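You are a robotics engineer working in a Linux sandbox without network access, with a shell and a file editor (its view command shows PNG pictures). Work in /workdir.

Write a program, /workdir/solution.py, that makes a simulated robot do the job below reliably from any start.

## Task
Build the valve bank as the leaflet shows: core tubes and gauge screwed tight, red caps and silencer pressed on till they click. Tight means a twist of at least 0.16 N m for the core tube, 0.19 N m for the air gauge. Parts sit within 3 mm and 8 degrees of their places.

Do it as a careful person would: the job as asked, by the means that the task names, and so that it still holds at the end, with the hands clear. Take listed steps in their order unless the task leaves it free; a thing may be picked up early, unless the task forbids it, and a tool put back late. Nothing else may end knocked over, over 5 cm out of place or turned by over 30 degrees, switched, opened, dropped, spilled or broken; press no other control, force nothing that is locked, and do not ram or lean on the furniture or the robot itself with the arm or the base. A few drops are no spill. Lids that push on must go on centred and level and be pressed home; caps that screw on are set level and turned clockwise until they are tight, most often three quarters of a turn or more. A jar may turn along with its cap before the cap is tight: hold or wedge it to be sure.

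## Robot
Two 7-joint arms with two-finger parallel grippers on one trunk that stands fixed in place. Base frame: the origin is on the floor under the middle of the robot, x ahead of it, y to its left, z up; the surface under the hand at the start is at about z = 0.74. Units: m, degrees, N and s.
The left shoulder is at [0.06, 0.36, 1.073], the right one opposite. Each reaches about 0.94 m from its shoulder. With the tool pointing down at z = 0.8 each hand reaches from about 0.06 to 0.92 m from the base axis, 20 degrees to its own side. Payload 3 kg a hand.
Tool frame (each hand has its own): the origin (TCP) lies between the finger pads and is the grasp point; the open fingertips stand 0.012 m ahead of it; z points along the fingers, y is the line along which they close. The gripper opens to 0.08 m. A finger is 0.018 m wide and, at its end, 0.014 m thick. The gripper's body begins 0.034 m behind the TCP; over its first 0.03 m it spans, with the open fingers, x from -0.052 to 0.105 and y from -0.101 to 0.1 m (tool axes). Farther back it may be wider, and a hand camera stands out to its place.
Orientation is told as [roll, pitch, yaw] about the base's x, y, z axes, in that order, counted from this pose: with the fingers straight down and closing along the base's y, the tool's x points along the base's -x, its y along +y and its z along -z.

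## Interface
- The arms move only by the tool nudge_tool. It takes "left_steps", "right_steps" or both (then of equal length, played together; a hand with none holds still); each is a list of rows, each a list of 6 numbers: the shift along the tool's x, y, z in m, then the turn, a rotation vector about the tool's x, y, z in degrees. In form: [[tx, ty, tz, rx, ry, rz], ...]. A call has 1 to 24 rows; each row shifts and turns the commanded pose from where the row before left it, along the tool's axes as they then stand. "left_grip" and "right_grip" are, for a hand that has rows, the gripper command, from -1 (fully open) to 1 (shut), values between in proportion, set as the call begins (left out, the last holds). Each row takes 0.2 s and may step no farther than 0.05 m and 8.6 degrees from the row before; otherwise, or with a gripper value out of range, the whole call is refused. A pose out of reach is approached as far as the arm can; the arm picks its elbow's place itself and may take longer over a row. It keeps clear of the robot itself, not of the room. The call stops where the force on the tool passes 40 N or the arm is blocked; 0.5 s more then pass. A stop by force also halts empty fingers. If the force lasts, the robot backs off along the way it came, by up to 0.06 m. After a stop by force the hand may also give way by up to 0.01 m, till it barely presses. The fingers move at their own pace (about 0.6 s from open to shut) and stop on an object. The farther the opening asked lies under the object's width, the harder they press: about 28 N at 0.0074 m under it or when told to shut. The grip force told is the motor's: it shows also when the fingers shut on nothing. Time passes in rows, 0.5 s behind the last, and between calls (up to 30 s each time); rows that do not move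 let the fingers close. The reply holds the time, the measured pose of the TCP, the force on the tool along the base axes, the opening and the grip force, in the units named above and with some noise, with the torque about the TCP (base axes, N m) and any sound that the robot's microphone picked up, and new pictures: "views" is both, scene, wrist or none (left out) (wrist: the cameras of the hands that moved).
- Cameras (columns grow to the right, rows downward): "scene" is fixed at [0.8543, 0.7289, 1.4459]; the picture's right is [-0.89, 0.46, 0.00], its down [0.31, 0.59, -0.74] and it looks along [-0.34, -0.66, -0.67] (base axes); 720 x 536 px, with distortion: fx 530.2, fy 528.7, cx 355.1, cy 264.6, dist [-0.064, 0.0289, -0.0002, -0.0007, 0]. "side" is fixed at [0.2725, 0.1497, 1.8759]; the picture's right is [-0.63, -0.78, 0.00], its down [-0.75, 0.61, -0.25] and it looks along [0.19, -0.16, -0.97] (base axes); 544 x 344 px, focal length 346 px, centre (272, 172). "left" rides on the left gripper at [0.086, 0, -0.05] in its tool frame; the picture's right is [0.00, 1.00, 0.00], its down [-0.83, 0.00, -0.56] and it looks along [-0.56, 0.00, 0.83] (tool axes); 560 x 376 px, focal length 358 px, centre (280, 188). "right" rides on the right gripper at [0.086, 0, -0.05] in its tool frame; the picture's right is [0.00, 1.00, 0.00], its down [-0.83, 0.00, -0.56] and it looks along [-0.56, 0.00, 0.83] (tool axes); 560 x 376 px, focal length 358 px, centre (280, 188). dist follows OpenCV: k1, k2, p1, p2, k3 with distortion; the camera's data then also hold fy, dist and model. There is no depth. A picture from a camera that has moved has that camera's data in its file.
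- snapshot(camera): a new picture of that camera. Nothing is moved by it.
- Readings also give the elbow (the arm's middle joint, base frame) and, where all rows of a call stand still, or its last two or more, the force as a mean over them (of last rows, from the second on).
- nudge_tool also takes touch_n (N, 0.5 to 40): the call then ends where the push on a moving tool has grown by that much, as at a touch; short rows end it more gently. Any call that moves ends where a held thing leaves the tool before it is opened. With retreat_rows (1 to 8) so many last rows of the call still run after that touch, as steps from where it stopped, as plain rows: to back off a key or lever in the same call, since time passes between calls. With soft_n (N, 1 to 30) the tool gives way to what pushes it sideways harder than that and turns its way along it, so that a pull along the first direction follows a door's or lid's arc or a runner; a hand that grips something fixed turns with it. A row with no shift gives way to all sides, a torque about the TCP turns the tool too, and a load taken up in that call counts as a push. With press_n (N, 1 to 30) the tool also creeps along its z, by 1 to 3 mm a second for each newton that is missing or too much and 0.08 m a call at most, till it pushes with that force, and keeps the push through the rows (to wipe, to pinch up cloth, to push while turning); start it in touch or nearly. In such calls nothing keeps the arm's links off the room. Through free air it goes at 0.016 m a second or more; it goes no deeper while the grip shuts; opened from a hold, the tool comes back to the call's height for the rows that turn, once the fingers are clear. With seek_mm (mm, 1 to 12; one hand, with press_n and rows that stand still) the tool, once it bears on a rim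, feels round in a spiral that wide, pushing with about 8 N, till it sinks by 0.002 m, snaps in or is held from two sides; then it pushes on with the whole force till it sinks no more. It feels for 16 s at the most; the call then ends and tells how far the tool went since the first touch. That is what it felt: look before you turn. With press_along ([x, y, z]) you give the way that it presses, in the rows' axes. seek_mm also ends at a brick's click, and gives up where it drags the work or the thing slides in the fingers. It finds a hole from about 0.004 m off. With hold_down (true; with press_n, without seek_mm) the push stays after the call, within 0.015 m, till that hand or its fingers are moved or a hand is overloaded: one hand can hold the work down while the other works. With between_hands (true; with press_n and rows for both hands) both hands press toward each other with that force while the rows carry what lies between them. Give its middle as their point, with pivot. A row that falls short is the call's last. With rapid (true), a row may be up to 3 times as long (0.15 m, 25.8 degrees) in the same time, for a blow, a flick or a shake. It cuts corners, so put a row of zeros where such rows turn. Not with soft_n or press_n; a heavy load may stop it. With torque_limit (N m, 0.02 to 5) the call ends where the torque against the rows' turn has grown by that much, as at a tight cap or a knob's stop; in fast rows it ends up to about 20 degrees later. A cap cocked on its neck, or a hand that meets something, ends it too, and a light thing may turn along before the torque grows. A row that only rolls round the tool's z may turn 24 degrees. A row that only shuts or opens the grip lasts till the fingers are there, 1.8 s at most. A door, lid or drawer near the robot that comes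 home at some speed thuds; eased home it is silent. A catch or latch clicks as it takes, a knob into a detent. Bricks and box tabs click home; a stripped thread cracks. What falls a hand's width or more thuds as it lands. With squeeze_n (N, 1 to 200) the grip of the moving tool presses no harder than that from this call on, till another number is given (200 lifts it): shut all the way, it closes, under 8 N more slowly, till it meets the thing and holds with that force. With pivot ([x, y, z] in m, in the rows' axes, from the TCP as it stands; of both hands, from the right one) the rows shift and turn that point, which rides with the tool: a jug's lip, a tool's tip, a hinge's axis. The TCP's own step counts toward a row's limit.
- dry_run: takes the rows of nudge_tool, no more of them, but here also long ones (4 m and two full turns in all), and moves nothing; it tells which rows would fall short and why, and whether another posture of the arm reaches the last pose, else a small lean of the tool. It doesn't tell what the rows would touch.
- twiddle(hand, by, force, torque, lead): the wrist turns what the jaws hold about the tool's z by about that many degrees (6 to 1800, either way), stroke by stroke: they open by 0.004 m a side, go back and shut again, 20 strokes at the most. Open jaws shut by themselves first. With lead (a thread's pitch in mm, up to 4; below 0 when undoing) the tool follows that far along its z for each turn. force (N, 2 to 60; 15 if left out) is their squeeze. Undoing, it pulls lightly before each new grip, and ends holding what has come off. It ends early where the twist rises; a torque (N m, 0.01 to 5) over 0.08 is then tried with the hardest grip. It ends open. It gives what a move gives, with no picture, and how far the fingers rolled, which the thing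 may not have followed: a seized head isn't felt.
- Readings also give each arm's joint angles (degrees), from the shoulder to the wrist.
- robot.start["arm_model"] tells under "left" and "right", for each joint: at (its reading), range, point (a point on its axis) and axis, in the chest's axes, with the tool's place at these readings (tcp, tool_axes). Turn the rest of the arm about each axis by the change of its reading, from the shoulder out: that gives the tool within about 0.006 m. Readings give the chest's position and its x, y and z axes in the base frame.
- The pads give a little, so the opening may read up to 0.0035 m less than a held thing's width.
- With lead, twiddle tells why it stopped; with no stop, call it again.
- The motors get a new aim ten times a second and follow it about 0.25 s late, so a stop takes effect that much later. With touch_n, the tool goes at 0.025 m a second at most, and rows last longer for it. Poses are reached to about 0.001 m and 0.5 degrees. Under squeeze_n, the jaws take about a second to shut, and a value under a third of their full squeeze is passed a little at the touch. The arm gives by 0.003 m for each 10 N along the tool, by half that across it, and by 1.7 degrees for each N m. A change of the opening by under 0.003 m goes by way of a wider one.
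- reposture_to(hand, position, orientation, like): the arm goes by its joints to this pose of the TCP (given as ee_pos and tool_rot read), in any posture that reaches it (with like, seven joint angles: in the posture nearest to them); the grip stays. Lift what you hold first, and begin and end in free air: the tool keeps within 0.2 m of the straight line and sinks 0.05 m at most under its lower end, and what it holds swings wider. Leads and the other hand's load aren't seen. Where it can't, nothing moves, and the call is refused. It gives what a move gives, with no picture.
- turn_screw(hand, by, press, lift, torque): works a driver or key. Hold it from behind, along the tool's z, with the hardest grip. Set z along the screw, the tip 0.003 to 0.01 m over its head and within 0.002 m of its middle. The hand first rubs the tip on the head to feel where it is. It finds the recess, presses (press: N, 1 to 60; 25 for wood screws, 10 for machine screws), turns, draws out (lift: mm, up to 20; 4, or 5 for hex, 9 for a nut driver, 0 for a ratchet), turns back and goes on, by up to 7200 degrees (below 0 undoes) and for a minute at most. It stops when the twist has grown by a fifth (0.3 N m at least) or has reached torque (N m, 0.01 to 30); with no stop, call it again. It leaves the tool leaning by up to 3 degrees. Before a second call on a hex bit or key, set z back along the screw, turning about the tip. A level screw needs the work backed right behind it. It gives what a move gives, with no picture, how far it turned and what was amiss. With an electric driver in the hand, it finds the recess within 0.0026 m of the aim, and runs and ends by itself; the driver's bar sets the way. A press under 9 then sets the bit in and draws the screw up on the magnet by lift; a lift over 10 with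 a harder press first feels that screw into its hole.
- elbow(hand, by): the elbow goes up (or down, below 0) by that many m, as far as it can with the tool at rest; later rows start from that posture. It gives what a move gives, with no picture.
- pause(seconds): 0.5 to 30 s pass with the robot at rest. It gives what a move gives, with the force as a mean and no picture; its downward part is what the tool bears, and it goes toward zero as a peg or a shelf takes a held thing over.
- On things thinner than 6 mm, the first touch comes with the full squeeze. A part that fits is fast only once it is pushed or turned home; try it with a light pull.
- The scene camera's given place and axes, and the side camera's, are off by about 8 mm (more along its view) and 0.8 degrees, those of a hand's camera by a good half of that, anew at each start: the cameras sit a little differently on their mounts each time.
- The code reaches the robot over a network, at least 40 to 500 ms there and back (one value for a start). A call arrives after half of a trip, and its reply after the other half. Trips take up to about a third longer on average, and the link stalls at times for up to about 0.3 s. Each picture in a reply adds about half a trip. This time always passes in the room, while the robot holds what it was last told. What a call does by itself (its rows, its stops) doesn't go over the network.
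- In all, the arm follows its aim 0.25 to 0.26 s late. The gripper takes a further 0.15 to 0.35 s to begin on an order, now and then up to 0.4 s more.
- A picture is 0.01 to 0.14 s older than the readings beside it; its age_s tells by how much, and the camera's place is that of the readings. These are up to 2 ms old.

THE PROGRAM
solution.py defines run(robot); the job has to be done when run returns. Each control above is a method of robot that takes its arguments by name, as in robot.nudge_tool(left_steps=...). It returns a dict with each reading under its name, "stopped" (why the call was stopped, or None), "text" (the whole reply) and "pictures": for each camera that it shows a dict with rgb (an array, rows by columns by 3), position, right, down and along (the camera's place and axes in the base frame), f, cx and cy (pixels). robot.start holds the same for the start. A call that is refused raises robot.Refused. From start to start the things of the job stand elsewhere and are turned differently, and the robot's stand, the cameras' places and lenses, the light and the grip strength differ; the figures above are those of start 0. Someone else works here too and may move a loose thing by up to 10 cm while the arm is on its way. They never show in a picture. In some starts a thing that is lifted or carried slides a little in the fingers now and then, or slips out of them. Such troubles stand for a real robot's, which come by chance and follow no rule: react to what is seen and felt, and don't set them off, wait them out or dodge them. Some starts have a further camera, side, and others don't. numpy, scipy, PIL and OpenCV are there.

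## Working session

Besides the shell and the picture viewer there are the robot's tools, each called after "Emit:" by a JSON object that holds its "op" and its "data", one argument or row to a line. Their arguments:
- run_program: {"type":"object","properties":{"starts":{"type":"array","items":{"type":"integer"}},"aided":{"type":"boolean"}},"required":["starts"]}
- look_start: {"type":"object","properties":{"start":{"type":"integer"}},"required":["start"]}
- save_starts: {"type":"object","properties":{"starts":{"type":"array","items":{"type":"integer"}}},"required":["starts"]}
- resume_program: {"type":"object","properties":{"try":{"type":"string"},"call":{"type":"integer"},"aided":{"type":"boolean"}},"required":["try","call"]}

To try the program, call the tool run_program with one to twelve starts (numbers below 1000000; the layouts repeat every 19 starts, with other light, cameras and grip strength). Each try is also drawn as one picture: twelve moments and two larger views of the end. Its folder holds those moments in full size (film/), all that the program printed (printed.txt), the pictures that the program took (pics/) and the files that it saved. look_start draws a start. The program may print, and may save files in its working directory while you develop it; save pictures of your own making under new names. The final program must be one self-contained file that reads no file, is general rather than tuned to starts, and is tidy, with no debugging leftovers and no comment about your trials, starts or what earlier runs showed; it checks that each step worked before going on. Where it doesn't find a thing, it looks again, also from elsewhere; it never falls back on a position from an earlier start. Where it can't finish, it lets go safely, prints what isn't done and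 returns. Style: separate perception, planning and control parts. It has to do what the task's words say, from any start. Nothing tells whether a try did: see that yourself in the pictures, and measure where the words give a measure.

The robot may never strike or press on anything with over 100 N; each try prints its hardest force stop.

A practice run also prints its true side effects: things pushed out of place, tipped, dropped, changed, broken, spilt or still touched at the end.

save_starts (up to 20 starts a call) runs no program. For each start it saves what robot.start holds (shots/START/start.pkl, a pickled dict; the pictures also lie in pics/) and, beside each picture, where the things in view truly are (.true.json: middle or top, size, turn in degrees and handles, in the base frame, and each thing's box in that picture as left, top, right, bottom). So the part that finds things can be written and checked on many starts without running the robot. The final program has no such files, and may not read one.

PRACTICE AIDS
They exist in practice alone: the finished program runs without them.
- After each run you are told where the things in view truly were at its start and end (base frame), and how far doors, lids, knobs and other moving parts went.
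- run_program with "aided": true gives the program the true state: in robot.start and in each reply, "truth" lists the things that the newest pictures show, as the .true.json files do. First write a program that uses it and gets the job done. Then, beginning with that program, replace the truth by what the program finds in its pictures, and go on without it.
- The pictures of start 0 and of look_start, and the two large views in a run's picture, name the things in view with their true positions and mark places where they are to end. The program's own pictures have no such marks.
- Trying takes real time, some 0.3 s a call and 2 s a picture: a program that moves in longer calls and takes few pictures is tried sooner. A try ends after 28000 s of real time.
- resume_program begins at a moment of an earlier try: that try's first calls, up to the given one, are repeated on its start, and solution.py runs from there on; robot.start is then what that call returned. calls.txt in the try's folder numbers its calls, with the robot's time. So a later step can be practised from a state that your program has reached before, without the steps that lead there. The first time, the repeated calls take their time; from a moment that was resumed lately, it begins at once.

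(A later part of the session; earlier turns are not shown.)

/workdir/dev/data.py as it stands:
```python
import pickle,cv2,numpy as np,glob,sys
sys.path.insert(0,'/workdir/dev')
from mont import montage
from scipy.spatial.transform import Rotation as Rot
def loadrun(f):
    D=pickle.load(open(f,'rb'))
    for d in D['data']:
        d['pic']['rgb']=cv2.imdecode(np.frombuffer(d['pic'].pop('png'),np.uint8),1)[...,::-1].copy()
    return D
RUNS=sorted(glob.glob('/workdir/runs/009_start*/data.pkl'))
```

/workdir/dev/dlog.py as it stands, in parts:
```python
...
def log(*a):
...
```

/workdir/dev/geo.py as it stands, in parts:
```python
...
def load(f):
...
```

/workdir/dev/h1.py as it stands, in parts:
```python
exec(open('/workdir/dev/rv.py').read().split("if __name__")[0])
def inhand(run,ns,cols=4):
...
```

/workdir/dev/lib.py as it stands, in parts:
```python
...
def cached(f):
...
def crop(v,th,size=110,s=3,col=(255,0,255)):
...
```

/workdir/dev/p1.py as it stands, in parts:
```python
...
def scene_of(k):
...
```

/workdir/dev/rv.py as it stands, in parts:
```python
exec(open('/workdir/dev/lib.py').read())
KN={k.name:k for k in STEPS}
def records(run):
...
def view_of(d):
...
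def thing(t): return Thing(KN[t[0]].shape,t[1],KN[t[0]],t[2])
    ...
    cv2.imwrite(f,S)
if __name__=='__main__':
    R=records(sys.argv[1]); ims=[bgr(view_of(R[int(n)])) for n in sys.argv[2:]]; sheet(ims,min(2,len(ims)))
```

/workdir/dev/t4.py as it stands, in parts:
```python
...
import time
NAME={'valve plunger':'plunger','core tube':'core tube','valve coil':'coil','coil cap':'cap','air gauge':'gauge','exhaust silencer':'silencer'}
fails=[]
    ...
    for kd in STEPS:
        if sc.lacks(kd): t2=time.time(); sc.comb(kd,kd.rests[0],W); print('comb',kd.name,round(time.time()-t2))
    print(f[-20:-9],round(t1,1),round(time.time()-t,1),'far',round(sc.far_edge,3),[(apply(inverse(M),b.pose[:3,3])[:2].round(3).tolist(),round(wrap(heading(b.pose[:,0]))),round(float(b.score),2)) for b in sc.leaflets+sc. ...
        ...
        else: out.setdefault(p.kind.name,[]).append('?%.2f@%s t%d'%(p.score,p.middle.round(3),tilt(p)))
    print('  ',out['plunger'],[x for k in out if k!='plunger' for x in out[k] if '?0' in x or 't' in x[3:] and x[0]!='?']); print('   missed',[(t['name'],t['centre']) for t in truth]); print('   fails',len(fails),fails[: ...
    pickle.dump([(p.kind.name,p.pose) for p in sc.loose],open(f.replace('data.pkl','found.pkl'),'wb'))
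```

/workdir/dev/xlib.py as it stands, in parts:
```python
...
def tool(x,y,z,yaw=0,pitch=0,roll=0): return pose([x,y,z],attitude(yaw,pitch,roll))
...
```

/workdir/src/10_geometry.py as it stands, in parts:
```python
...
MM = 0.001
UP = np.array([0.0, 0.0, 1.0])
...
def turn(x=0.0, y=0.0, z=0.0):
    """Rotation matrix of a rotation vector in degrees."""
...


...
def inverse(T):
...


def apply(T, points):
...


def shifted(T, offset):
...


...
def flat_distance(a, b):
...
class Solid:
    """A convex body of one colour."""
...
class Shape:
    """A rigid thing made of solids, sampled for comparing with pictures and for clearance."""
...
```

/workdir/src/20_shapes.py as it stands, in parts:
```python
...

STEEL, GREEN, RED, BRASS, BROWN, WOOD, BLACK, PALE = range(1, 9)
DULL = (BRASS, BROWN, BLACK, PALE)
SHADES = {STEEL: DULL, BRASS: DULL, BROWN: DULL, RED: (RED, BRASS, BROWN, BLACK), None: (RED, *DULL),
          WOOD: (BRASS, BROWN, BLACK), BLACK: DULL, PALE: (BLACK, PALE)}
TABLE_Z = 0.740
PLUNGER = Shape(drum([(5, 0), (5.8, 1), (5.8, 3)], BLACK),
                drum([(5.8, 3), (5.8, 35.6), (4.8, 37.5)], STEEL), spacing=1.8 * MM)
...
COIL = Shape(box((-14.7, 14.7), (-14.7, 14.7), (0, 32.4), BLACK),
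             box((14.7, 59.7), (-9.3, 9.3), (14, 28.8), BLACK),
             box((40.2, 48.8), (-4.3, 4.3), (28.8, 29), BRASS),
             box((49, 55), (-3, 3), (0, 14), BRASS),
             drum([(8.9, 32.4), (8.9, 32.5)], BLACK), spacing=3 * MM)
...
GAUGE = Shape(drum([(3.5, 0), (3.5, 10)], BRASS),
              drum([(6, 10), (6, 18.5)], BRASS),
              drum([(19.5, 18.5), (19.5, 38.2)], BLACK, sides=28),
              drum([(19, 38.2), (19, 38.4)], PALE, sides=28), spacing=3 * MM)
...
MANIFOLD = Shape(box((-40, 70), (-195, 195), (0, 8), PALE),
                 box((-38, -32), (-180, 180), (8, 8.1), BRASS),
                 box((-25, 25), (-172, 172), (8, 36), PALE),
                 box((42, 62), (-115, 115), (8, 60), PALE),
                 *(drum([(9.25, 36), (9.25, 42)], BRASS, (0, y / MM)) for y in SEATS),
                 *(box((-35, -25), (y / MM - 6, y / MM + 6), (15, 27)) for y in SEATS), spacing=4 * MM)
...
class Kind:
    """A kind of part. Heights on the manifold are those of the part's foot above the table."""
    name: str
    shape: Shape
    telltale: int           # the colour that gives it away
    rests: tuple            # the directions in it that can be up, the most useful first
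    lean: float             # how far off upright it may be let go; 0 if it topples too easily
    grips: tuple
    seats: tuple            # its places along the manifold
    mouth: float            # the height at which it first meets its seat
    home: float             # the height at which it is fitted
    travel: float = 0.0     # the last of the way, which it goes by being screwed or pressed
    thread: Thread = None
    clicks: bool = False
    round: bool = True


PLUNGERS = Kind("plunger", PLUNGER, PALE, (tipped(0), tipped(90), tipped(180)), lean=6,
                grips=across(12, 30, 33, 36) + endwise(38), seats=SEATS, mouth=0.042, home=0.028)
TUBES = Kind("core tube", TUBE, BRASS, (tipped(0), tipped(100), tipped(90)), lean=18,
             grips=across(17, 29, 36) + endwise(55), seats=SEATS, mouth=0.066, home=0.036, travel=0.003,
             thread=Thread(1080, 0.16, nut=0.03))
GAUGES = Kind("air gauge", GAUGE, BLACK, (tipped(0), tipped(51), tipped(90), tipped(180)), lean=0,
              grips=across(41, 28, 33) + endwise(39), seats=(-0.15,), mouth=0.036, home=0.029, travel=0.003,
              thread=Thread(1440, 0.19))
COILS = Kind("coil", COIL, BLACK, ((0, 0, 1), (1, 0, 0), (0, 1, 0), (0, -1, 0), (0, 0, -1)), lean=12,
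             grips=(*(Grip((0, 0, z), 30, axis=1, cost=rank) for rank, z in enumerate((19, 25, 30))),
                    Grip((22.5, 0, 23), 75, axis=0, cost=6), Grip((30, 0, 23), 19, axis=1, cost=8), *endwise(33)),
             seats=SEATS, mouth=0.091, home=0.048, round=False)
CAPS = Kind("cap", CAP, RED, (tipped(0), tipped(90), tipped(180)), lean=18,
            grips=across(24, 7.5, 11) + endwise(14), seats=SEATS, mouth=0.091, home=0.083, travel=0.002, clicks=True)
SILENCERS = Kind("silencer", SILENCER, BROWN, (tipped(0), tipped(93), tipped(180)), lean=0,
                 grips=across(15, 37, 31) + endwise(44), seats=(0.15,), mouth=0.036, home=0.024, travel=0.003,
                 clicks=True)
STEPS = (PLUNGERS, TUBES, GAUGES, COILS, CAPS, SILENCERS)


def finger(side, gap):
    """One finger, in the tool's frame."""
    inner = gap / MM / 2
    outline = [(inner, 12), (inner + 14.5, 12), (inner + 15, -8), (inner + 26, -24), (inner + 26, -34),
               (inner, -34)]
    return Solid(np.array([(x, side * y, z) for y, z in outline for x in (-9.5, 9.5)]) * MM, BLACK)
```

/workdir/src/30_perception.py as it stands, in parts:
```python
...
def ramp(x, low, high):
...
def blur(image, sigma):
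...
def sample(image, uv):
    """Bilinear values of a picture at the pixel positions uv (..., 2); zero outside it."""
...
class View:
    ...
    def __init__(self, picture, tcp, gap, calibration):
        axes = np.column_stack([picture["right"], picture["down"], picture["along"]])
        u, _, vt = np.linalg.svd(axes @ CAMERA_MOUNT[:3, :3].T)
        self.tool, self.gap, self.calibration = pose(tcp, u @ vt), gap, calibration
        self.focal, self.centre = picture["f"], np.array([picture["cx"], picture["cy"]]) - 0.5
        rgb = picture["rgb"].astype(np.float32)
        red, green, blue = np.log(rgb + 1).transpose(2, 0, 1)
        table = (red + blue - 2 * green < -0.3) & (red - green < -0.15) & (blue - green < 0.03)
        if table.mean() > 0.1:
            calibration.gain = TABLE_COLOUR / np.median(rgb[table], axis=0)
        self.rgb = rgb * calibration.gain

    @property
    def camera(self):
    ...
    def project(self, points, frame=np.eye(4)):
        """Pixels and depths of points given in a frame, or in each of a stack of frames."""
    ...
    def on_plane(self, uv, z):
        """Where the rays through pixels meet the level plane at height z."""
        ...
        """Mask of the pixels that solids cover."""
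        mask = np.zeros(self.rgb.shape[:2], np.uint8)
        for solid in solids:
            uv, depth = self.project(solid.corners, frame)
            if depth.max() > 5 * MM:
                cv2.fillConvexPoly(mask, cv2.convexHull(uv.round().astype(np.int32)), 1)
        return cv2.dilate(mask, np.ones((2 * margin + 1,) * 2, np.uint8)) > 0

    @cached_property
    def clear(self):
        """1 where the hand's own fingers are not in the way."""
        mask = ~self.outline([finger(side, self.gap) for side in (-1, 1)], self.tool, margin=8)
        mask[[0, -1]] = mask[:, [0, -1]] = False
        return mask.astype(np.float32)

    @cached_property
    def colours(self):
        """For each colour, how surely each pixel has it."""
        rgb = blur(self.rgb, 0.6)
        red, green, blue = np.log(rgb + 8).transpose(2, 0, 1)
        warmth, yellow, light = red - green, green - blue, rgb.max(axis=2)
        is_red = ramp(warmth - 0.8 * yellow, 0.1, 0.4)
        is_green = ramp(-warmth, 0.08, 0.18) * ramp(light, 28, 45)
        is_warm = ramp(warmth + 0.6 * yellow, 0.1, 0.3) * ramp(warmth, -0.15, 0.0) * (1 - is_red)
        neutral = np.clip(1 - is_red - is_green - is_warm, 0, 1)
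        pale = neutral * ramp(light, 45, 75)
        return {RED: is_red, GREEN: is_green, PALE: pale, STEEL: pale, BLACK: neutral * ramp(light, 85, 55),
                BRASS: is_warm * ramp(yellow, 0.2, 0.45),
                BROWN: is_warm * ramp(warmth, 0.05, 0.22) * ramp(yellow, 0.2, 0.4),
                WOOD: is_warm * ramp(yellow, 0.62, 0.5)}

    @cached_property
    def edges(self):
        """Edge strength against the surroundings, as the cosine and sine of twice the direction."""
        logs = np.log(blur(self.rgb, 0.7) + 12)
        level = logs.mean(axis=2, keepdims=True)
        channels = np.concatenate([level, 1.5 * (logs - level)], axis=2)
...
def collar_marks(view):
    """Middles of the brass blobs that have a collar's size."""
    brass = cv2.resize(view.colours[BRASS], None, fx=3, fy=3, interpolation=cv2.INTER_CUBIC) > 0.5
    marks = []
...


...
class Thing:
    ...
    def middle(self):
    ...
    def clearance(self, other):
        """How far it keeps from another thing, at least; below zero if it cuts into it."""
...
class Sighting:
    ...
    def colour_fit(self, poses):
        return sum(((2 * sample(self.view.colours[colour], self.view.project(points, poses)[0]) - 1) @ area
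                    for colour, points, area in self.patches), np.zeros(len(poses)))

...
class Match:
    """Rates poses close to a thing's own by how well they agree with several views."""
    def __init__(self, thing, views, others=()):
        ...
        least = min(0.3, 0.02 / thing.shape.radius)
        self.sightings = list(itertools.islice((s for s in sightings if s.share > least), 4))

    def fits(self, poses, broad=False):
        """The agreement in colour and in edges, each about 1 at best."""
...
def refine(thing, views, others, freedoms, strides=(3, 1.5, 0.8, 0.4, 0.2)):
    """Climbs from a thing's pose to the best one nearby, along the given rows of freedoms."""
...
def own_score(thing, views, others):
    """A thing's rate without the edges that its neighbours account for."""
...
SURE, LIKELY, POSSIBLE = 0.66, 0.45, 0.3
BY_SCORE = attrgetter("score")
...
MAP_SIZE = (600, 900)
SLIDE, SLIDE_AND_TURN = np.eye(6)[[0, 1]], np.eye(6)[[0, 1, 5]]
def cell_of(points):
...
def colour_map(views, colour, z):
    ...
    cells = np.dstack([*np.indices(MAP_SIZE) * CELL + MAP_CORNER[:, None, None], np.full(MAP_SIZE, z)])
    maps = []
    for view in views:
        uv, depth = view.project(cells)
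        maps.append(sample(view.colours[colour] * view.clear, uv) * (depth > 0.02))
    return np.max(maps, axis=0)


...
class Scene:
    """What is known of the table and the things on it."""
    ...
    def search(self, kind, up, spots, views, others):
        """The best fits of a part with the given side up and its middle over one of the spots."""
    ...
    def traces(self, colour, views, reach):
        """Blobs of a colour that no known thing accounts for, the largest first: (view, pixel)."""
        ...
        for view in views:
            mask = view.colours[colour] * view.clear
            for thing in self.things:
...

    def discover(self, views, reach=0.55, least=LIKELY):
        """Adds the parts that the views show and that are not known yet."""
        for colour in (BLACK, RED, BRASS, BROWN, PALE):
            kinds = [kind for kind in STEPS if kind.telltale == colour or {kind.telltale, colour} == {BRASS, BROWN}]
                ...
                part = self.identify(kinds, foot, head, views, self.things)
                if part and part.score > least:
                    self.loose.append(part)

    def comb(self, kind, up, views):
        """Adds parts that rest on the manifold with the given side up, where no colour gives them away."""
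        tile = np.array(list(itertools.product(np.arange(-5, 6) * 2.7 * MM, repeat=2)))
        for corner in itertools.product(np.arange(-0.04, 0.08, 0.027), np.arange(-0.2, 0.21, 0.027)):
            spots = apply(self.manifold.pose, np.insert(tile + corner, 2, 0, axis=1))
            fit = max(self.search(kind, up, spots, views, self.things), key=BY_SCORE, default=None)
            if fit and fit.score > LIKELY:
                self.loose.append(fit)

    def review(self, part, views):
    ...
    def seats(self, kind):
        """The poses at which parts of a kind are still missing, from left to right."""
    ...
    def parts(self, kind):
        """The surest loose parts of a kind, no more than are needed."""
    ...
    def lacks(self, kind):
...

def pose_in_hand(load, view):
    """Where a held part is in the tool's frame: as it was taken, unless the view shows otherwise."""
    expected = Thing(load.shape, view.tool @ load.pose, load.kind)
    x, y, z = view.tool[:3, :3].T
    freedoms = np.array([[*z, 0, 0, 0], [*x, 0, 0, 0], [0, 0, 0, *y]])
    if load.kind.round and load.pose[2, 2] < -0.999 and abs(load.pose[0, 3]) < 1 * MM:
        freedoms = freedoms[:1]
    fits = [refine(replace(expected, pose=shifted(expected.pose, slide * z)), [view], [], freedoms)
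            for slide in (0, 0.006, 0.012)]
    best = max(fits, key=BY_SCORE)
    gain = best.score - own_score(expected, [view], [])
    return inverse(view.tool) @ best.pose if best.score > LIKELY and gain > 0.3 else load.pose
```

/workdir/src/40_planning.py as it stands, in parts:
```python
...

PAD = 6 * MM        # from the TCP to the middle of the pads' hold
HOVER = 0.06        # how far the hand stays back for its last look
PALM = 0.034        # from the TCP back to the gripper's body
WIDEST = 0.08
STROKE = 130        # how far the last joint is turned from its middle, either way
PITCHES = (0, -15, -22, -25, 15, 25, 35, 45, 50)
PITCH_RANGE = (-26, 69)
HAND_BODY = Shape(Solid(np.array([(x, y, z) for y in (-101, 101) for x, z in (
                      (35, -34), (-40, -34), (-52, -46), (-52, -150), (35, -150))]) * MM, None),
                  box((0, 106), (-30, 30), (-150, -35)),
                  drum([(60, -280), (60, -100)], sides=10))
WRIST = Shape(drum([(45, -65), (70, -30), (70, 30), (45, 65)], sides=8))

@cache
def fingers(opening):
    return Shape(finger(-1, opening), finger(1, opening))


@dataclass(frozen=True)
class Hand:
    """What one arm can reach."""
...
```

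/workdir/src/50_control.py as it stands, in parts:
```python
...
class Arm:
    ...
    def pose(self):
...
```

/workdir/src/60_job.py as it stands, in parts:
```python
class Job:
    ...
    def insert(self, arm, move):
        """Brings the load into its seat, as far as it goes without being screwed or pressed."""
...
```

View /workdir/view/a.png

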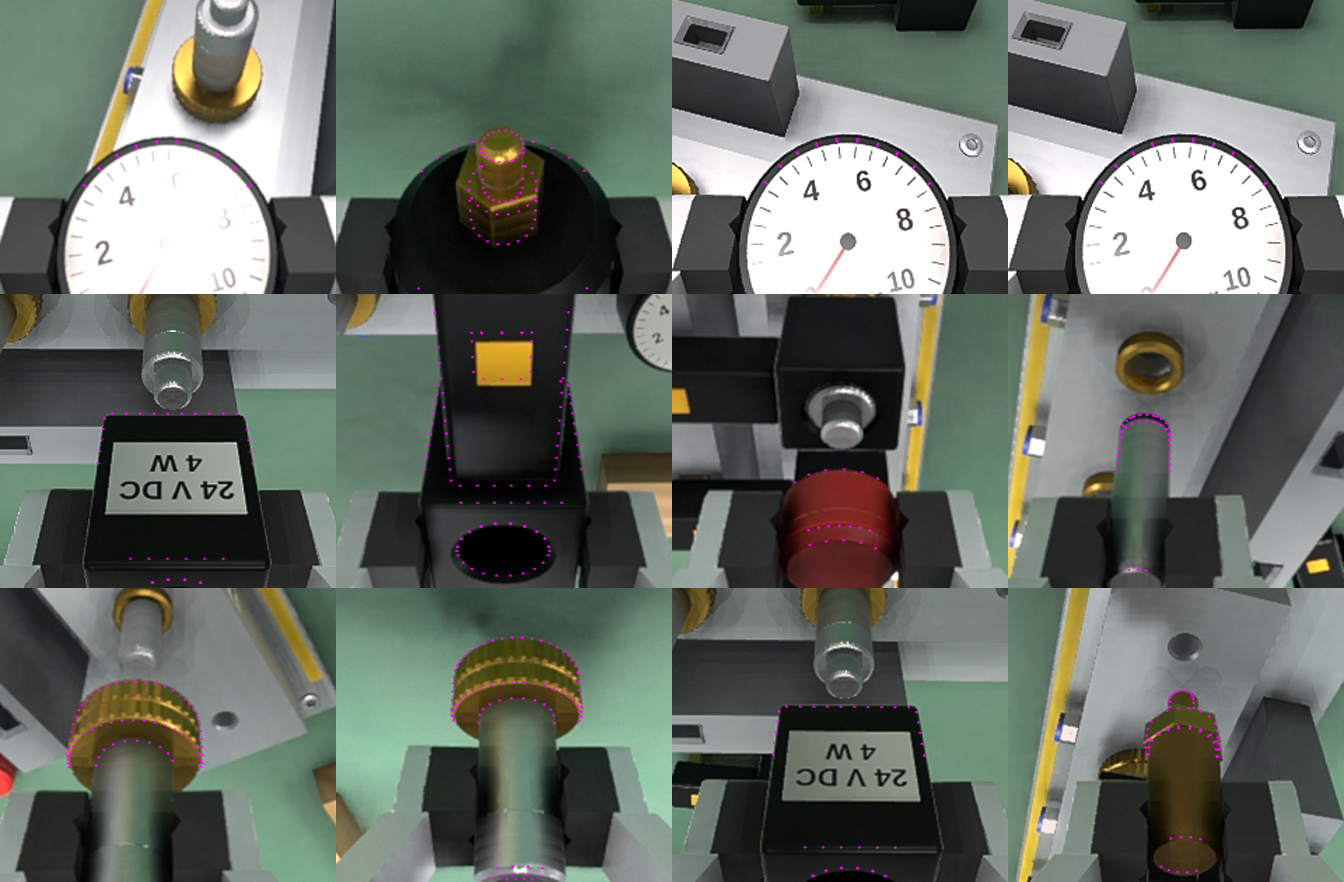

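```bash
cd /workdir; python - <<'EOF'
p='src/30_perception.py'; s=open(p).read()
a=s.index('def pose_in_hand')
s=s[:a]+'''def pose_in_hand(load, view):
    """Where a held part is in the tool's frame: as it was taken, unless the view clearly shows otherwise."""
    view = view.unmasked()
    expected, hand = replace(load, pose=view.tool @ load.pose), [Thing(fingers(view.gap), view.tool)]
    x, y, z = view.tool[:3, :3].T
    freedoms = np.array([[*z, 0, 0, 0], [*x, 0, 0, 0], [0, 0, 0, *y]])
    pivots = (0, -12, 12)
    if load.kind.round and load.pose[2, 2] < -0.999 and abs(load.pose[0, 3]) < 1 * MM:
        freedoms, pivots = freedoms[:1], (0,)
    pads = pose((0, 0, PAD))
    guesses = [view.tool @ pads @ pose((0, 0, slide), turn(y=pivot)) @ inverse(pads) @ load.pose
               for slide in (0, 5 * MM, 10 * MM) for pivot in pivots]
    kept = refine(expected, [view], hand, freedoms, strides=(0.15,))
    best = max((refine(replace(load, pose=guess), [view], hand, freedoms) for guess in guesses), key=BY_SCORE)
    return inverse(view.tool) @ best.pose if best.score > max(LIKELY, kept.score + 0.2) else load.pose
'''
s=s.replace('''    @cached_property
    def clear(self):''','''    def unmasked(self):
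        """The same view for looking between the fingers."""
        view = copy.copy(self)
        view.clear = np.ones(self.rgb.shape[:2], np.float32)
        return view

    @cached_property
    def clear(self):''')
open(p,'w').write(s)
q='src/40_planning.py'; t=open(q).read()
a=t.index('@cache\ndef fingers'); b=t.index('@dataclass(frozen=True)\nclass Hand'); t=t[:a]+t[b:]
t=t.replace("PAD = 6 * MM        # from the TCP to the middle of the pads' hold\n","").replace("PALM = 0.034        # from the TCP back to the gripper's body\n","")
open(q,'w').write(t)
p='src/20_shapes.py'; s=open(p).read()
a=s.index('def finger(')
s=s[:a]+'''PAD = 6 * MM        # from the TCP to the middle of the pads' hold
PALM = 34 * MM      # from the TCP back to the gripper's body


@cache
def fingers(gap):
    """Both fingers, in the tool's frame."""
    inner = gap / MM / 2
    outline = [(inner, 12), (inner + 14.5, 12), (inner + 15, -8), (inner + 26, -24), (inner + 26, -34), (inner, -34)]
    return Shape(*(Solid(np.array([(x, side * y, z) for y, z in outline for x in (-9.5, 9.5)]) * MM, BLACK)
                   for side in (-1, 1)))
'''
s=s.replace("STEPS = (PLUNGERS, TUBES, GAUGES, COILS, CAPS, SILENCERS)\n\n\n","STEPS = (PLUNGERS, TUBES, GAUGES, COILS, CAPS, SILENCERS)\n\n")
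open(p,'w').write(s)
p='src/30_perception.py'; s=open(p).read()
s=s.replace("[finger(side, self.gap) for side in (-1, 1)]","fingers(self.gap).solids")
open(p,'w').write(s)
EOF
cat > dev/h2.py <<'EOF'
exec(open('/workdir/dev/rv.py').read().split("if __name__")[0])
import time
def err(a,b,L):
    return 1000*np.linalg.norm(a[:3,3]-b[:3,3])
out={}
for run in sys.argv[1:]:
    for d in records(run):
        if not d['load']: continue
        v=view_of(d); L=thing(d['load']); row=[]
        axial=L.kind.round and L.pose[2,2]<-0.999
        for s,a in [(0,0),(2,0),(4,0),(8,0)]+([] if axial else [(0,8),(3,-15)]):
            P=pose((0,0,PAD)); fake=inverse(P@pose((0,0,s*MM),turn(y=a))@inverse(P))@L.pose
            r=pose_in_hand(replace(L,pose=fake),v); row.append('%.1f'%err(r,L.pose,L))
        out.setdefault(L.kind.name+('' if axial else '*'),[]).append('v%d:'%d['n']+'/'.join(row))
for k in out: print(k,' '.join(out[k]))
EOF
timeout 550 python dev/h2.py 011_start29 > view/h2a.txt 2>&1 & timeout 550 python dev/h2.py 011_start37 011_start19; wait; cat view/h2a.txt
```

```text
plunger v29:0.0/2.0/0.1/0.1 v31:0.0/0.2/0.2/0.2 v33:0.0/2.0/0.6/0.6 v35:0.0/2.0/0.3/0.3 v29:0.0/0.4/0.4/0.4 v31:0.0/0.2/0.2/0.2 v33:0.0/0.6/0.6/0.6 v35:0.0/1.0/1.0/1.0
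core tube v37:0.0/0.2/0.2/0.2 v39:0.0/0.5/0.5/0.5 v41:0.0/2.0/0.2/0.2 v45:0.0/1.0/1.0/1.0 v37:0.0/0.6/0.6/0.6 v39:0.0/2.0/0.6/0.6 v41:0.0/1.2/1.2/1.2 v43:0.0/2.0/0.5/0.5
core tube* v43:0.0/2.0/2.1/1.9/2.0/1.9
air gauge v47:0.0/2.0/1.3/1.3
coil* v49:0.0/2.0/1.5/1.5/1.4/1.3 v51:0.0/0.6/0.7/0.7/0.8/0.9 v53:0.0/2.0/4.0/1.5/1.7/1.6 v55:0.0/2.0/0.8/0.7/3.2/0.8
cap v57:0.0/0.6/0.6/0.6 v59:0.0/2.0/1.1/1.1 v61:0.0/0.8/0.7/8.0 v63:0.0/0.4/0.4/0.4
silencer v65:0.0/2.0/0.7/0.7
plunger v29:0.0/2.0/0.4/0.4 v31:0.0/1.2/1.2/1.2 v33:0.0/0.3/0.3/0.3 v37:0.0/0.6/0.6/0.6
plunger* v35:0.0/2.0/2.9/1.4/4.2/4.2
coil* v39:0.0/0.3/0.3/0.2/0.3/0.6 v92:0.0/1.0/0.0/1.0/0.4/0.7 v94:0.0/2.0/4.0/2.4/1.0/0.9 v96:0.0/1.1/0.8/0.8/1.1/0.8 v98:0.0/1.3/1.4/1.4/1.3/1.4
core tube v41:0.0/2.0/0.1/0.1 v43:0.0/2.0/0.4/0.4 v45:0.0/2.0/0.1/0.1 v47:0.0/2.0/0.4/0.4
air gauge* v49:0.0/2.0/4.6/3.0/4.6/1.9 v84:0.0/4.8/4.8/4.9/4.9/5.0 v86:0.0/2.0/1.6/4.2/4.6/1.8 v87:0.0/2.0/4.1/4.0/3.8/3.7 v90:0.0/2.0/3.1/3.1/4.6/3.9
cap v100:0.0/0.1/0.1/8.0 v102:0.0/0.2/0.2/8.0 v106:0.0/2.0/0.4/8.0 v110:0.0/2.0/0.5/0.5
cap* v104:0.0/2.8/2.8/2.4/3.0/2.5 v108:0.0/3.9/3.5/3.9/4.4/3.4
silencer v112:0.0/0.1/4.0/0.1
```

```bash
cd /workdir; cat > dev/t10.py <<'EOF'
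exec(open('/workdir/dev/lib.py').read())
D,V,cal,M=cached(RUNS[7]); W=[v for v in V if v.tag!='close']; sc=Scene(M,[v for v in W if v.tag=='survey'])
th=Thing(PLUNGER,pose((0.566,-0.286,0.74)),PLUNGERS); print(M[:2,3])
m=Match(th,W,sc.things); ims=[crop(s.view,th,80,3) for s in m.sightings]
f=refine(th,W,sc.things,SLIDE); print(f.middle,f.score,own_score(f,W,sc.things),m.fits(f.pose[None]))
print([(round(flat_distance(v.on_plane(uv,0.76),th.middle),3)) for v,uv in sc.traces(PALE,W,0.55) if flat_distance(v.on_plane(uv,0.76),th.middle)<0.05])
for s in m.sightings:
    c=s.view.project(th.middle[None])[0][0]; o=np.clip(np.round(c-40).astype(int),0,[480,296]); ims.append(cv2.resize(np.dstack([np.uint8(255*s.view.colours[PALE][o[1]:o[1]+80,o[0]:o[0]+80])]*3),None,fx=3,fy=3))
cv2.imwrite('/workdir/view/a.png',np.vstack([np.hstack(ims[:4]),np.hstack(ims[4:])]))
EOF
python dev/t10.py
cat > dev/t11.py <<'EOF'
exec(open('/workdir/dev/lib.py').read())
for f in RUNS:
    D,V,cal,M=cached(f); man=[];blk=[]
    P=[(n,p) for n,p in pickle.load(open(f.replace('data','found'),'rb'))]
    for v in V[:28:2]:
        light=blur(v.rgb,1.5).max(axis=2); parts=np.zeros(light.shape,bool); core=parts.copy()
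        for n,p in P:
            k=[k for k in STEPS if k.name.endswith(n)][0]; parts|=v.outline(k.shape.solids,p,4)
            if k is COILS: core|=cv2.erode(np.uint8(v.outline(COIL.solids[:2],p)),np.ones((5,5)))>0
        mm=v.outline(MANIFOLD.solids,M); man.append(light[mm&~parts&(v.clear>0)]); blk.append(light[core&~mm&(v.clear>0)])
    print(np.percentile(np.concatenate(man),[1,3,10,25]).round(),np.percentile(np.concatenate(blk),[25,50,75,90]).round())
EOF
python dev/t11.py
```

```text
[ 0.66793796 -0.0195372 ]
[ 0.566   -0.2849   0.75875] 0.5274505759159275 0.5295628503625082 (array([-0.42226858]), array([0.63732561]))
[0.023, 0.022, 0.042, 0.046, 0.038]
[ 40.  47.  69. 103.] [19. 29. 39. 54.]
[ 39.  46.  65. 101.] [12. 23. 39. 48.]
[ 41.  50.  70. 102.] [15. 26. 37. 52.]
[ 46.  53.  76. 104.] [22. 32. 46. 80.]
[ 42.  50.  77. 107.] [19. 31. 39. 60.]
[ 41.  50.  71. 100.] [17. 25. 38. 49.]
[ 43.  51.  70. 101.] [18. 32. 43. 82.]
[42. 48. 65. 98.] [18. 30. 39. 56.]
[ 43.  50.  72. 104.] [17. 24. 36. 45.]
```

View /workdir/view/a.png

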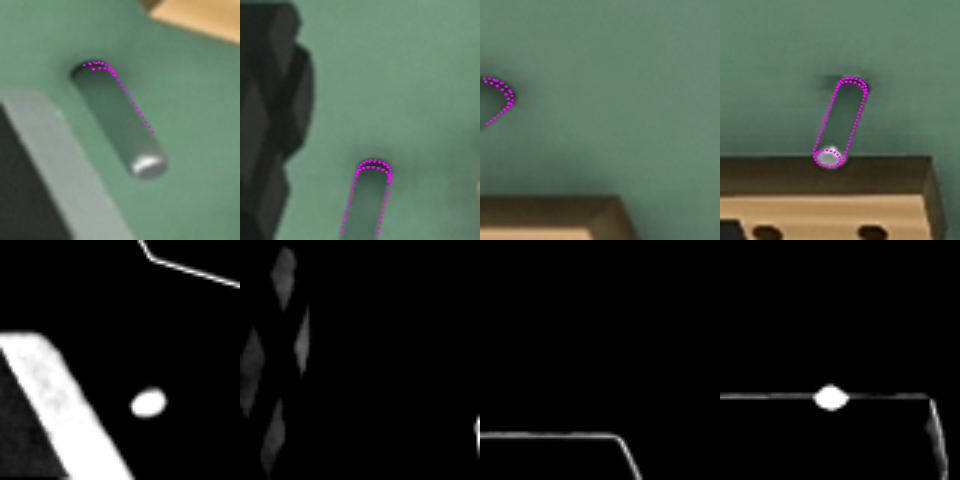

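```bash
cd /workdir; cp -r src dev/src_011; python - <<'EOF'
p='src/20_shapes.py'; s=open(p).read()
s=s.replace('''STEEL, GREEN, RED, BRASS, BROWN, WOOD, BLACK, PALE = range(1, 9)
DULL = (BRASS, BROWN, BLACK, PALE)
SHADES = {STEEL: DULL, BRASS: DULL, BROWN: DULL, RED: (RED, BRASS, BROWN, BLACK), None: (RED, *DULL),
          WOOD: (BRASS, BROWN, BLACK), BLACK: DULL, PALE: (BLACK, PALE)}''','''STEEL, GREEN, RED, BRASS, BROWN, WOOD, BLACK, JET, PALE = range(1, 10)
DULL = (BRASS, BROWN, JET, PALE)
SHADES = {STEEL: DULL, BRASS: DULL, BROWN: DULL, RED: (RED, BRASS, BROWN, JET), None: (RED, *DULL),
          WOOD: (BRASS, BROWN, JET), BLACK: DULL, PALE: (PALE,)}''')
s=s.replace('Kind("air gauge", GAUGE, BLACK,','Kind("air gauge", GAUGE, JET,').replace('Kind("coil", COIL, BLACK,','Kind("coil", COIL, JET,')
s=s.replace('''    home: float             # the height at which it is fitted
''','''    entered: float          # the height under which it has passed every ledge
    home: float             # the height at which it is fitted
''')
s=s.replace("mouth=0.042, home=0.028","mouth=0.042, entered=0.036, home=0.028")
s=s.replace("mouth=0.066, home=0.036, travel=0.003,\n             thread","mouth=0.066, entered=0.0408, home=0.036,\n             travel=0.003, thread")
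s=s.replace("mouth=0.036, home=0.029, travel=0.003,\n              thread","mouth=0.036, entered=0.0342, home=0.029,\n              travel=0.003, thread")
s=s.replace("mouth=0.091, home=0.048","mouth=0.091, entered=0.053, home=0.048")
s=s.replace("mouth=0.091, home=0.083, travel=0.002, clicks=True)","mouth=0.091, entered=0.088, home=0.083,\n            travel=0.001, clicks=True)")
s=s.replace("mouth=0.036, home=0.024, travel=0.003,\n                 clicks","mouth=0.036, entered=0.031, home=0.024,\n                 travel=0.001, clicks")
open(p,'w').write(s)

p='src/30_perception.py'; s=open(p).read()
s=s.replace('''        rgb = picture["rgb"].astype(np.float32)
        red, green, blue = np.log(rgb + 1).transpose(2, 0, 1)''','''        rgb = picture["rgb"].astype(np.float32)
        red, green, blue = np.log(rgb + 1).transpose(2, 0, 1)''')
s=s.replace('''        self.rgb = rgb * calibration.gain

''','''        self.pixels, self.gain = picture["rgb"], calibration.gain

    @property
    def rgb(self):
        return self.pixels.astype(np.float32) * self.gain

''')
s=s.replace("self.rgb.shape[:2]","self.pixels.shape[:2]")
s=s.replace('''        """For each colour, how surely each pixel has it."""''','''        """For each colour, how surely each pixel has it, from 0 to 255."""''')
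s=s.replace('''        pale = neutral * ramp(light, 45, 75)
        return {RED: is_red, GREEN: is_green, PALE: pale, STEEL: pale, BLACK: neutral * ramp(light, 85, 55),
                BRASS: is_warm * ramp(yellow, 0.2, 0.45),
                BROWN: is_warm * ramp(warmth, 0.05, 0.22) * ramp(yellow, 0.2, 0.4),
                WOOD: is_warm * ramp(yellow, 0.62, 0.5)}
''','''        pale = neutral * ramp(light, 45, 75)
        shares = {RED: is_red, GREEN: is_green, PALE: pale, STEEL: pale, BLACK: neutral * ramp(light, 85, 55),
                  JET: neutral * ramp(light, 52, 34), BRASS: is_warm * ramp(yellow, 0.2, 0.45),
                  BROWN: is_warm * ramp(warmth, 0.05, 0.22) * ramp(yellow, 0.2, 0.4),
                  WOOD: is_warm * ramp(yellow, 0.62, 0.5)}
        return {colour: np.uint8(255 * share) for colour, share in shares.items()}

    def colour(self, colour):
        """How surely each pixel has a colour and is no part of the hand, from 0 to 1."""
        return self.colours[colour] * (self.clear / 255)
''')
s=s.replace("cv2.resize(view.colours[BRASS], None, fx=3, fy=3, interpolation=cv2.INTER_CUBIC) > 0.5","cv2.resize(view.colour(BRASS), None, fx=3, fy=3, interpolation=cv2.INTER_CUBIC) > 0.5")
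s=s.replace("((2 * sample(self.view.colours[colour], self.view.project(points, poses)[0]) - 1) @ area","((sample(self.view.colours[colour], self.view.project(points, poses)[0]) / 127.5 - 1) @ area")
s=s.replace('''    maps = []
    for view in views:
        uv, depth = view.project(cells)
        maps.append(sample(view.colours[colour] * view.clear, uv) * (depth > 0.02))
    return np.max(maps, axis=0)''','''    most = np.zeros(MAP_SIZE, np.float32)
    for view in views:
        uv, depth = view.project(cells)
        most = np.maximum(most, sample(view.colour(colour), uv) * (depth > 0.02))
    return most''')
s=s.replace("mask = view.colours[colour] * view.clear","mask = view.colour(colour)")
s=s.replace("for colour in (BLACK, RED, BRASS, BROWN, PALE):","for colour in (JET, RED, BRASS, BROWN, PALE):")
s=s.replace('''        self.sightings = list(itertools.islice((s for s in sightings if s.share > least), 4))
''','''        nearest = itertools.islice((sighting for sighting in sightings if sighting.share > least), 6)
        self.sightings = heapq.nlargest(4, nearest, key=lambda sighting: sighting.share ** 2 * sighting.sharpness)
''')
s=s.replace('''                if part and part.score > least:
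                    self.loose.append(part)

    def comb(self, kind, up, views):
        """Adds parts that rest on the manifold with the given side up, where no colour gives them away."""
        tile = np.array(list(itertools.product(np.arange(-5, 6) * 2.7 * MM, repeat=2)))
        for corner in itertools.product(np.arange(-0.04, 0.08, 0.027), np.arange(-0.2, 0.21, 0.027)):
            spots = apply(self.manifold.pose, np.insert(tile + corner, 2, 0, axis=1))
            fit = max(self.search(kind, up, spots, views, self.things), key=BY_SCORE, default=None)
            if fit and fit.score > LIKELY:
                self.loose.append(fit)
''','''                if part:
                    self.admit(part, least)

    def admit(self, part, least=LIKELY):
        """Adds a part that is missing; one more than are needed has to be surer than the rest."""
        rival = 0 if self.lacks(part.kind) else min((other.score for other in self.parts(part.kind)), default=SURE)
        if part.score > max(least, min(rival, SURE)):
            self.loose.append(part)

    def comb(self, kind, rests, views, spot=None):
        """Looks for parts on the manifold, where no colour gives them away; only near the spot if one is given."""
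        tile = np.array(list(itertools.product(np.arange(-5, 6) * 2.7 * MM, repeat=2)))
        fits = [Thing(kind.shape, shifted(seat, kind.travel * UP), kind) for seat in self.seats(kind)]
        for fit in fits:
            fit.score = own_score(fit, views, self.things)
        for up, corner in itertools.product(rests, itertools.product(np.arange(-0.04, 0.08, 0.027), np.arange(-0.2, 0.21, 0.027))):
            spots = apply(self.manifold.pose, np.insert(tile + corner, 2, 0, axis=1))
            if spot is None or flat_distance(spots.mean(axis=0), spot) < 0.11:
                fits += self.search(kind, up, spots, views, self.things)
        for fit in sorted(fits, key=BY_SCORE, reverse=True):
            if all(fit.clearance(other) > -3 * MM for other in self.loose):
                self.admit(fit)
''')
open(p,'w').write(s)
p='dev/t4.py'; s=open(p).read()
s=s.replace("'air gauge':'gauge'","'air gauge':'air gauge'").replace("sc.comb(kd,kd.rests[0],W)","sc.comb(kd,kd.rests[:1],W)")
s=s.replace("; print('   fails',len(fails),fails[:14])","; import resource; print('   MB',resource.getrusage(0).ru_maxrss//1024,len(sc.loose))")
open(p,'w').write(s)
EOF
(timeout 560 python dev/t4.py 0 1 2 3 4 > view/t4a.txt 2>&1 &  timeout 560 python dev/t4.py 5 6 7 8 > view/t4b.txt 2>&1; wait); cat view/t4a.txt view/t4b.txt | sed 's/far.*//' | cut -c1-200
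```

```text
(no output)
```

```bash
cd /workdir; cat > dev/t12.py <<'EOF'
exec(open('/workdir/dev/lib.py').read())
import time
D,V,cal,M=cached(RUNS[0]); W=[v for v in V if v.tag!='close']; t=time.time(); sc=Scene(M,[v for v in W if v.tag=='survey']); print(time.time()-t,len(sc.blocks),len(sc.leaflets),flush=True)
print(len(sc.traces(JET,W,0.55)),flush=True)
th=Thing(PLUNGER,pose((0.545,0.445,0.74)),PLUNGERS); t=time.time(); print(refine(th,W,sc.things,SLIDE).score,time.time()-t)
EOF
timeout 100 python dev/t12.py
```

```text
4.820281505584717 2 1
222
0.5266558387362634 0.11563420295715332
```

```bash
cd /workdir; cat > dev/t12.py <<'EOF'
exec(open('/workdir/dev/p1.py').read().split("if __name__")[0])
def dens(sc,W):
    out=[]
    for view in W:
        mask=view.colour(JET)
        for th in sc.things: mask=mask*~view.outline([s for s in th.shape.solids if JET in SHADES[s.colour]],th.pose,margin=3)
        d=blur(mask,5*MM*view.focal/(view.camera[2,3]-TABLE_Z)*0.8)
        uv=np.argwhere((d==cv2.dilate(d,np.ones((9,9))))&(d>0.3))[:,::-1]
        out+=[(d[v,u],s) for (u,v),s in zip(uv,view.on_plane(uv,TABLE_Z+0.02)) if sc.inland[cell_of(s)]>0.008 and np.linalg.norm(s-view.camera[:3,3])<0.55]
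    return sorted(out,key=lambda x:-x[0])
for k in (0,3,5,8):
    D,V,cal,M=cached(RUNS[k]); W=[v for v in V if v.tag!='close']; sc=scene_of(k)
    o=dens(sc,W); print(len(o),[(round(float(d),2),(apply(inverse(M),s)[:2]*1000).round().astype(int).tolist()) for d,s in o[:6]],np.percentile([d for d,s in o],[50,75]).round(2))
    for kind in (GAUGES,COILS):
        P=sc.parts(kind); keep=sc.loose; sc.loose=[p for p in keep if p.kind is not kind]; o=dens(sc,W); sc.loose=keep
        print('  ',kind.name,[round(float(max([d for d,s in o if flat_distance(s,p.middle)<0.04],default=0)),2) for p in P])
EOF
timeout 300 python dev/t12.py
```

```text
56 [(0.82, [37, -50]), (0.82, [37, -32]), (0.8, [38, 77]), (0.8, [38, 10]), (0.8, [38, 24]), (0.79, [38, 47])] [0.39 0.58]
   air gauge [0.89]
   coil [1.0, 1.0, 0.99, 0.99]
60 [(0.76, [36, -100]), (0.74, [35, -49]), (0.71, [36, 73]), (0.71, [36, 37]), (0.71, [36, 58]), (0.7, [36, 12])] [0.44 0.55]
   air gauge [0.85]
   coil [0.99, 0.98, 0.97, 0.99]
52 [(0.93, [-314, 0]), (0.92, [-316, -18]), (0.79, [37, 65]), (0.77, [36, 28]), (0.77, [36, 14]), (0.75, [36, -25])] [0.43 0.51]
   air gauge [0.92]
   coil [1.0, 1.0, 1.0, 0.99]
32 [(0.79, [36, -76]), (0.77, [36, -36]), (0.76, [36, -17]), (0.73, [36, 24]), (0.72, [36, 76]), (0.71, [36, 48])] [0.41 0.45]
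   air gauge [0.91]
   coil [1.0, 0.99, 0.98, 0.98]
```

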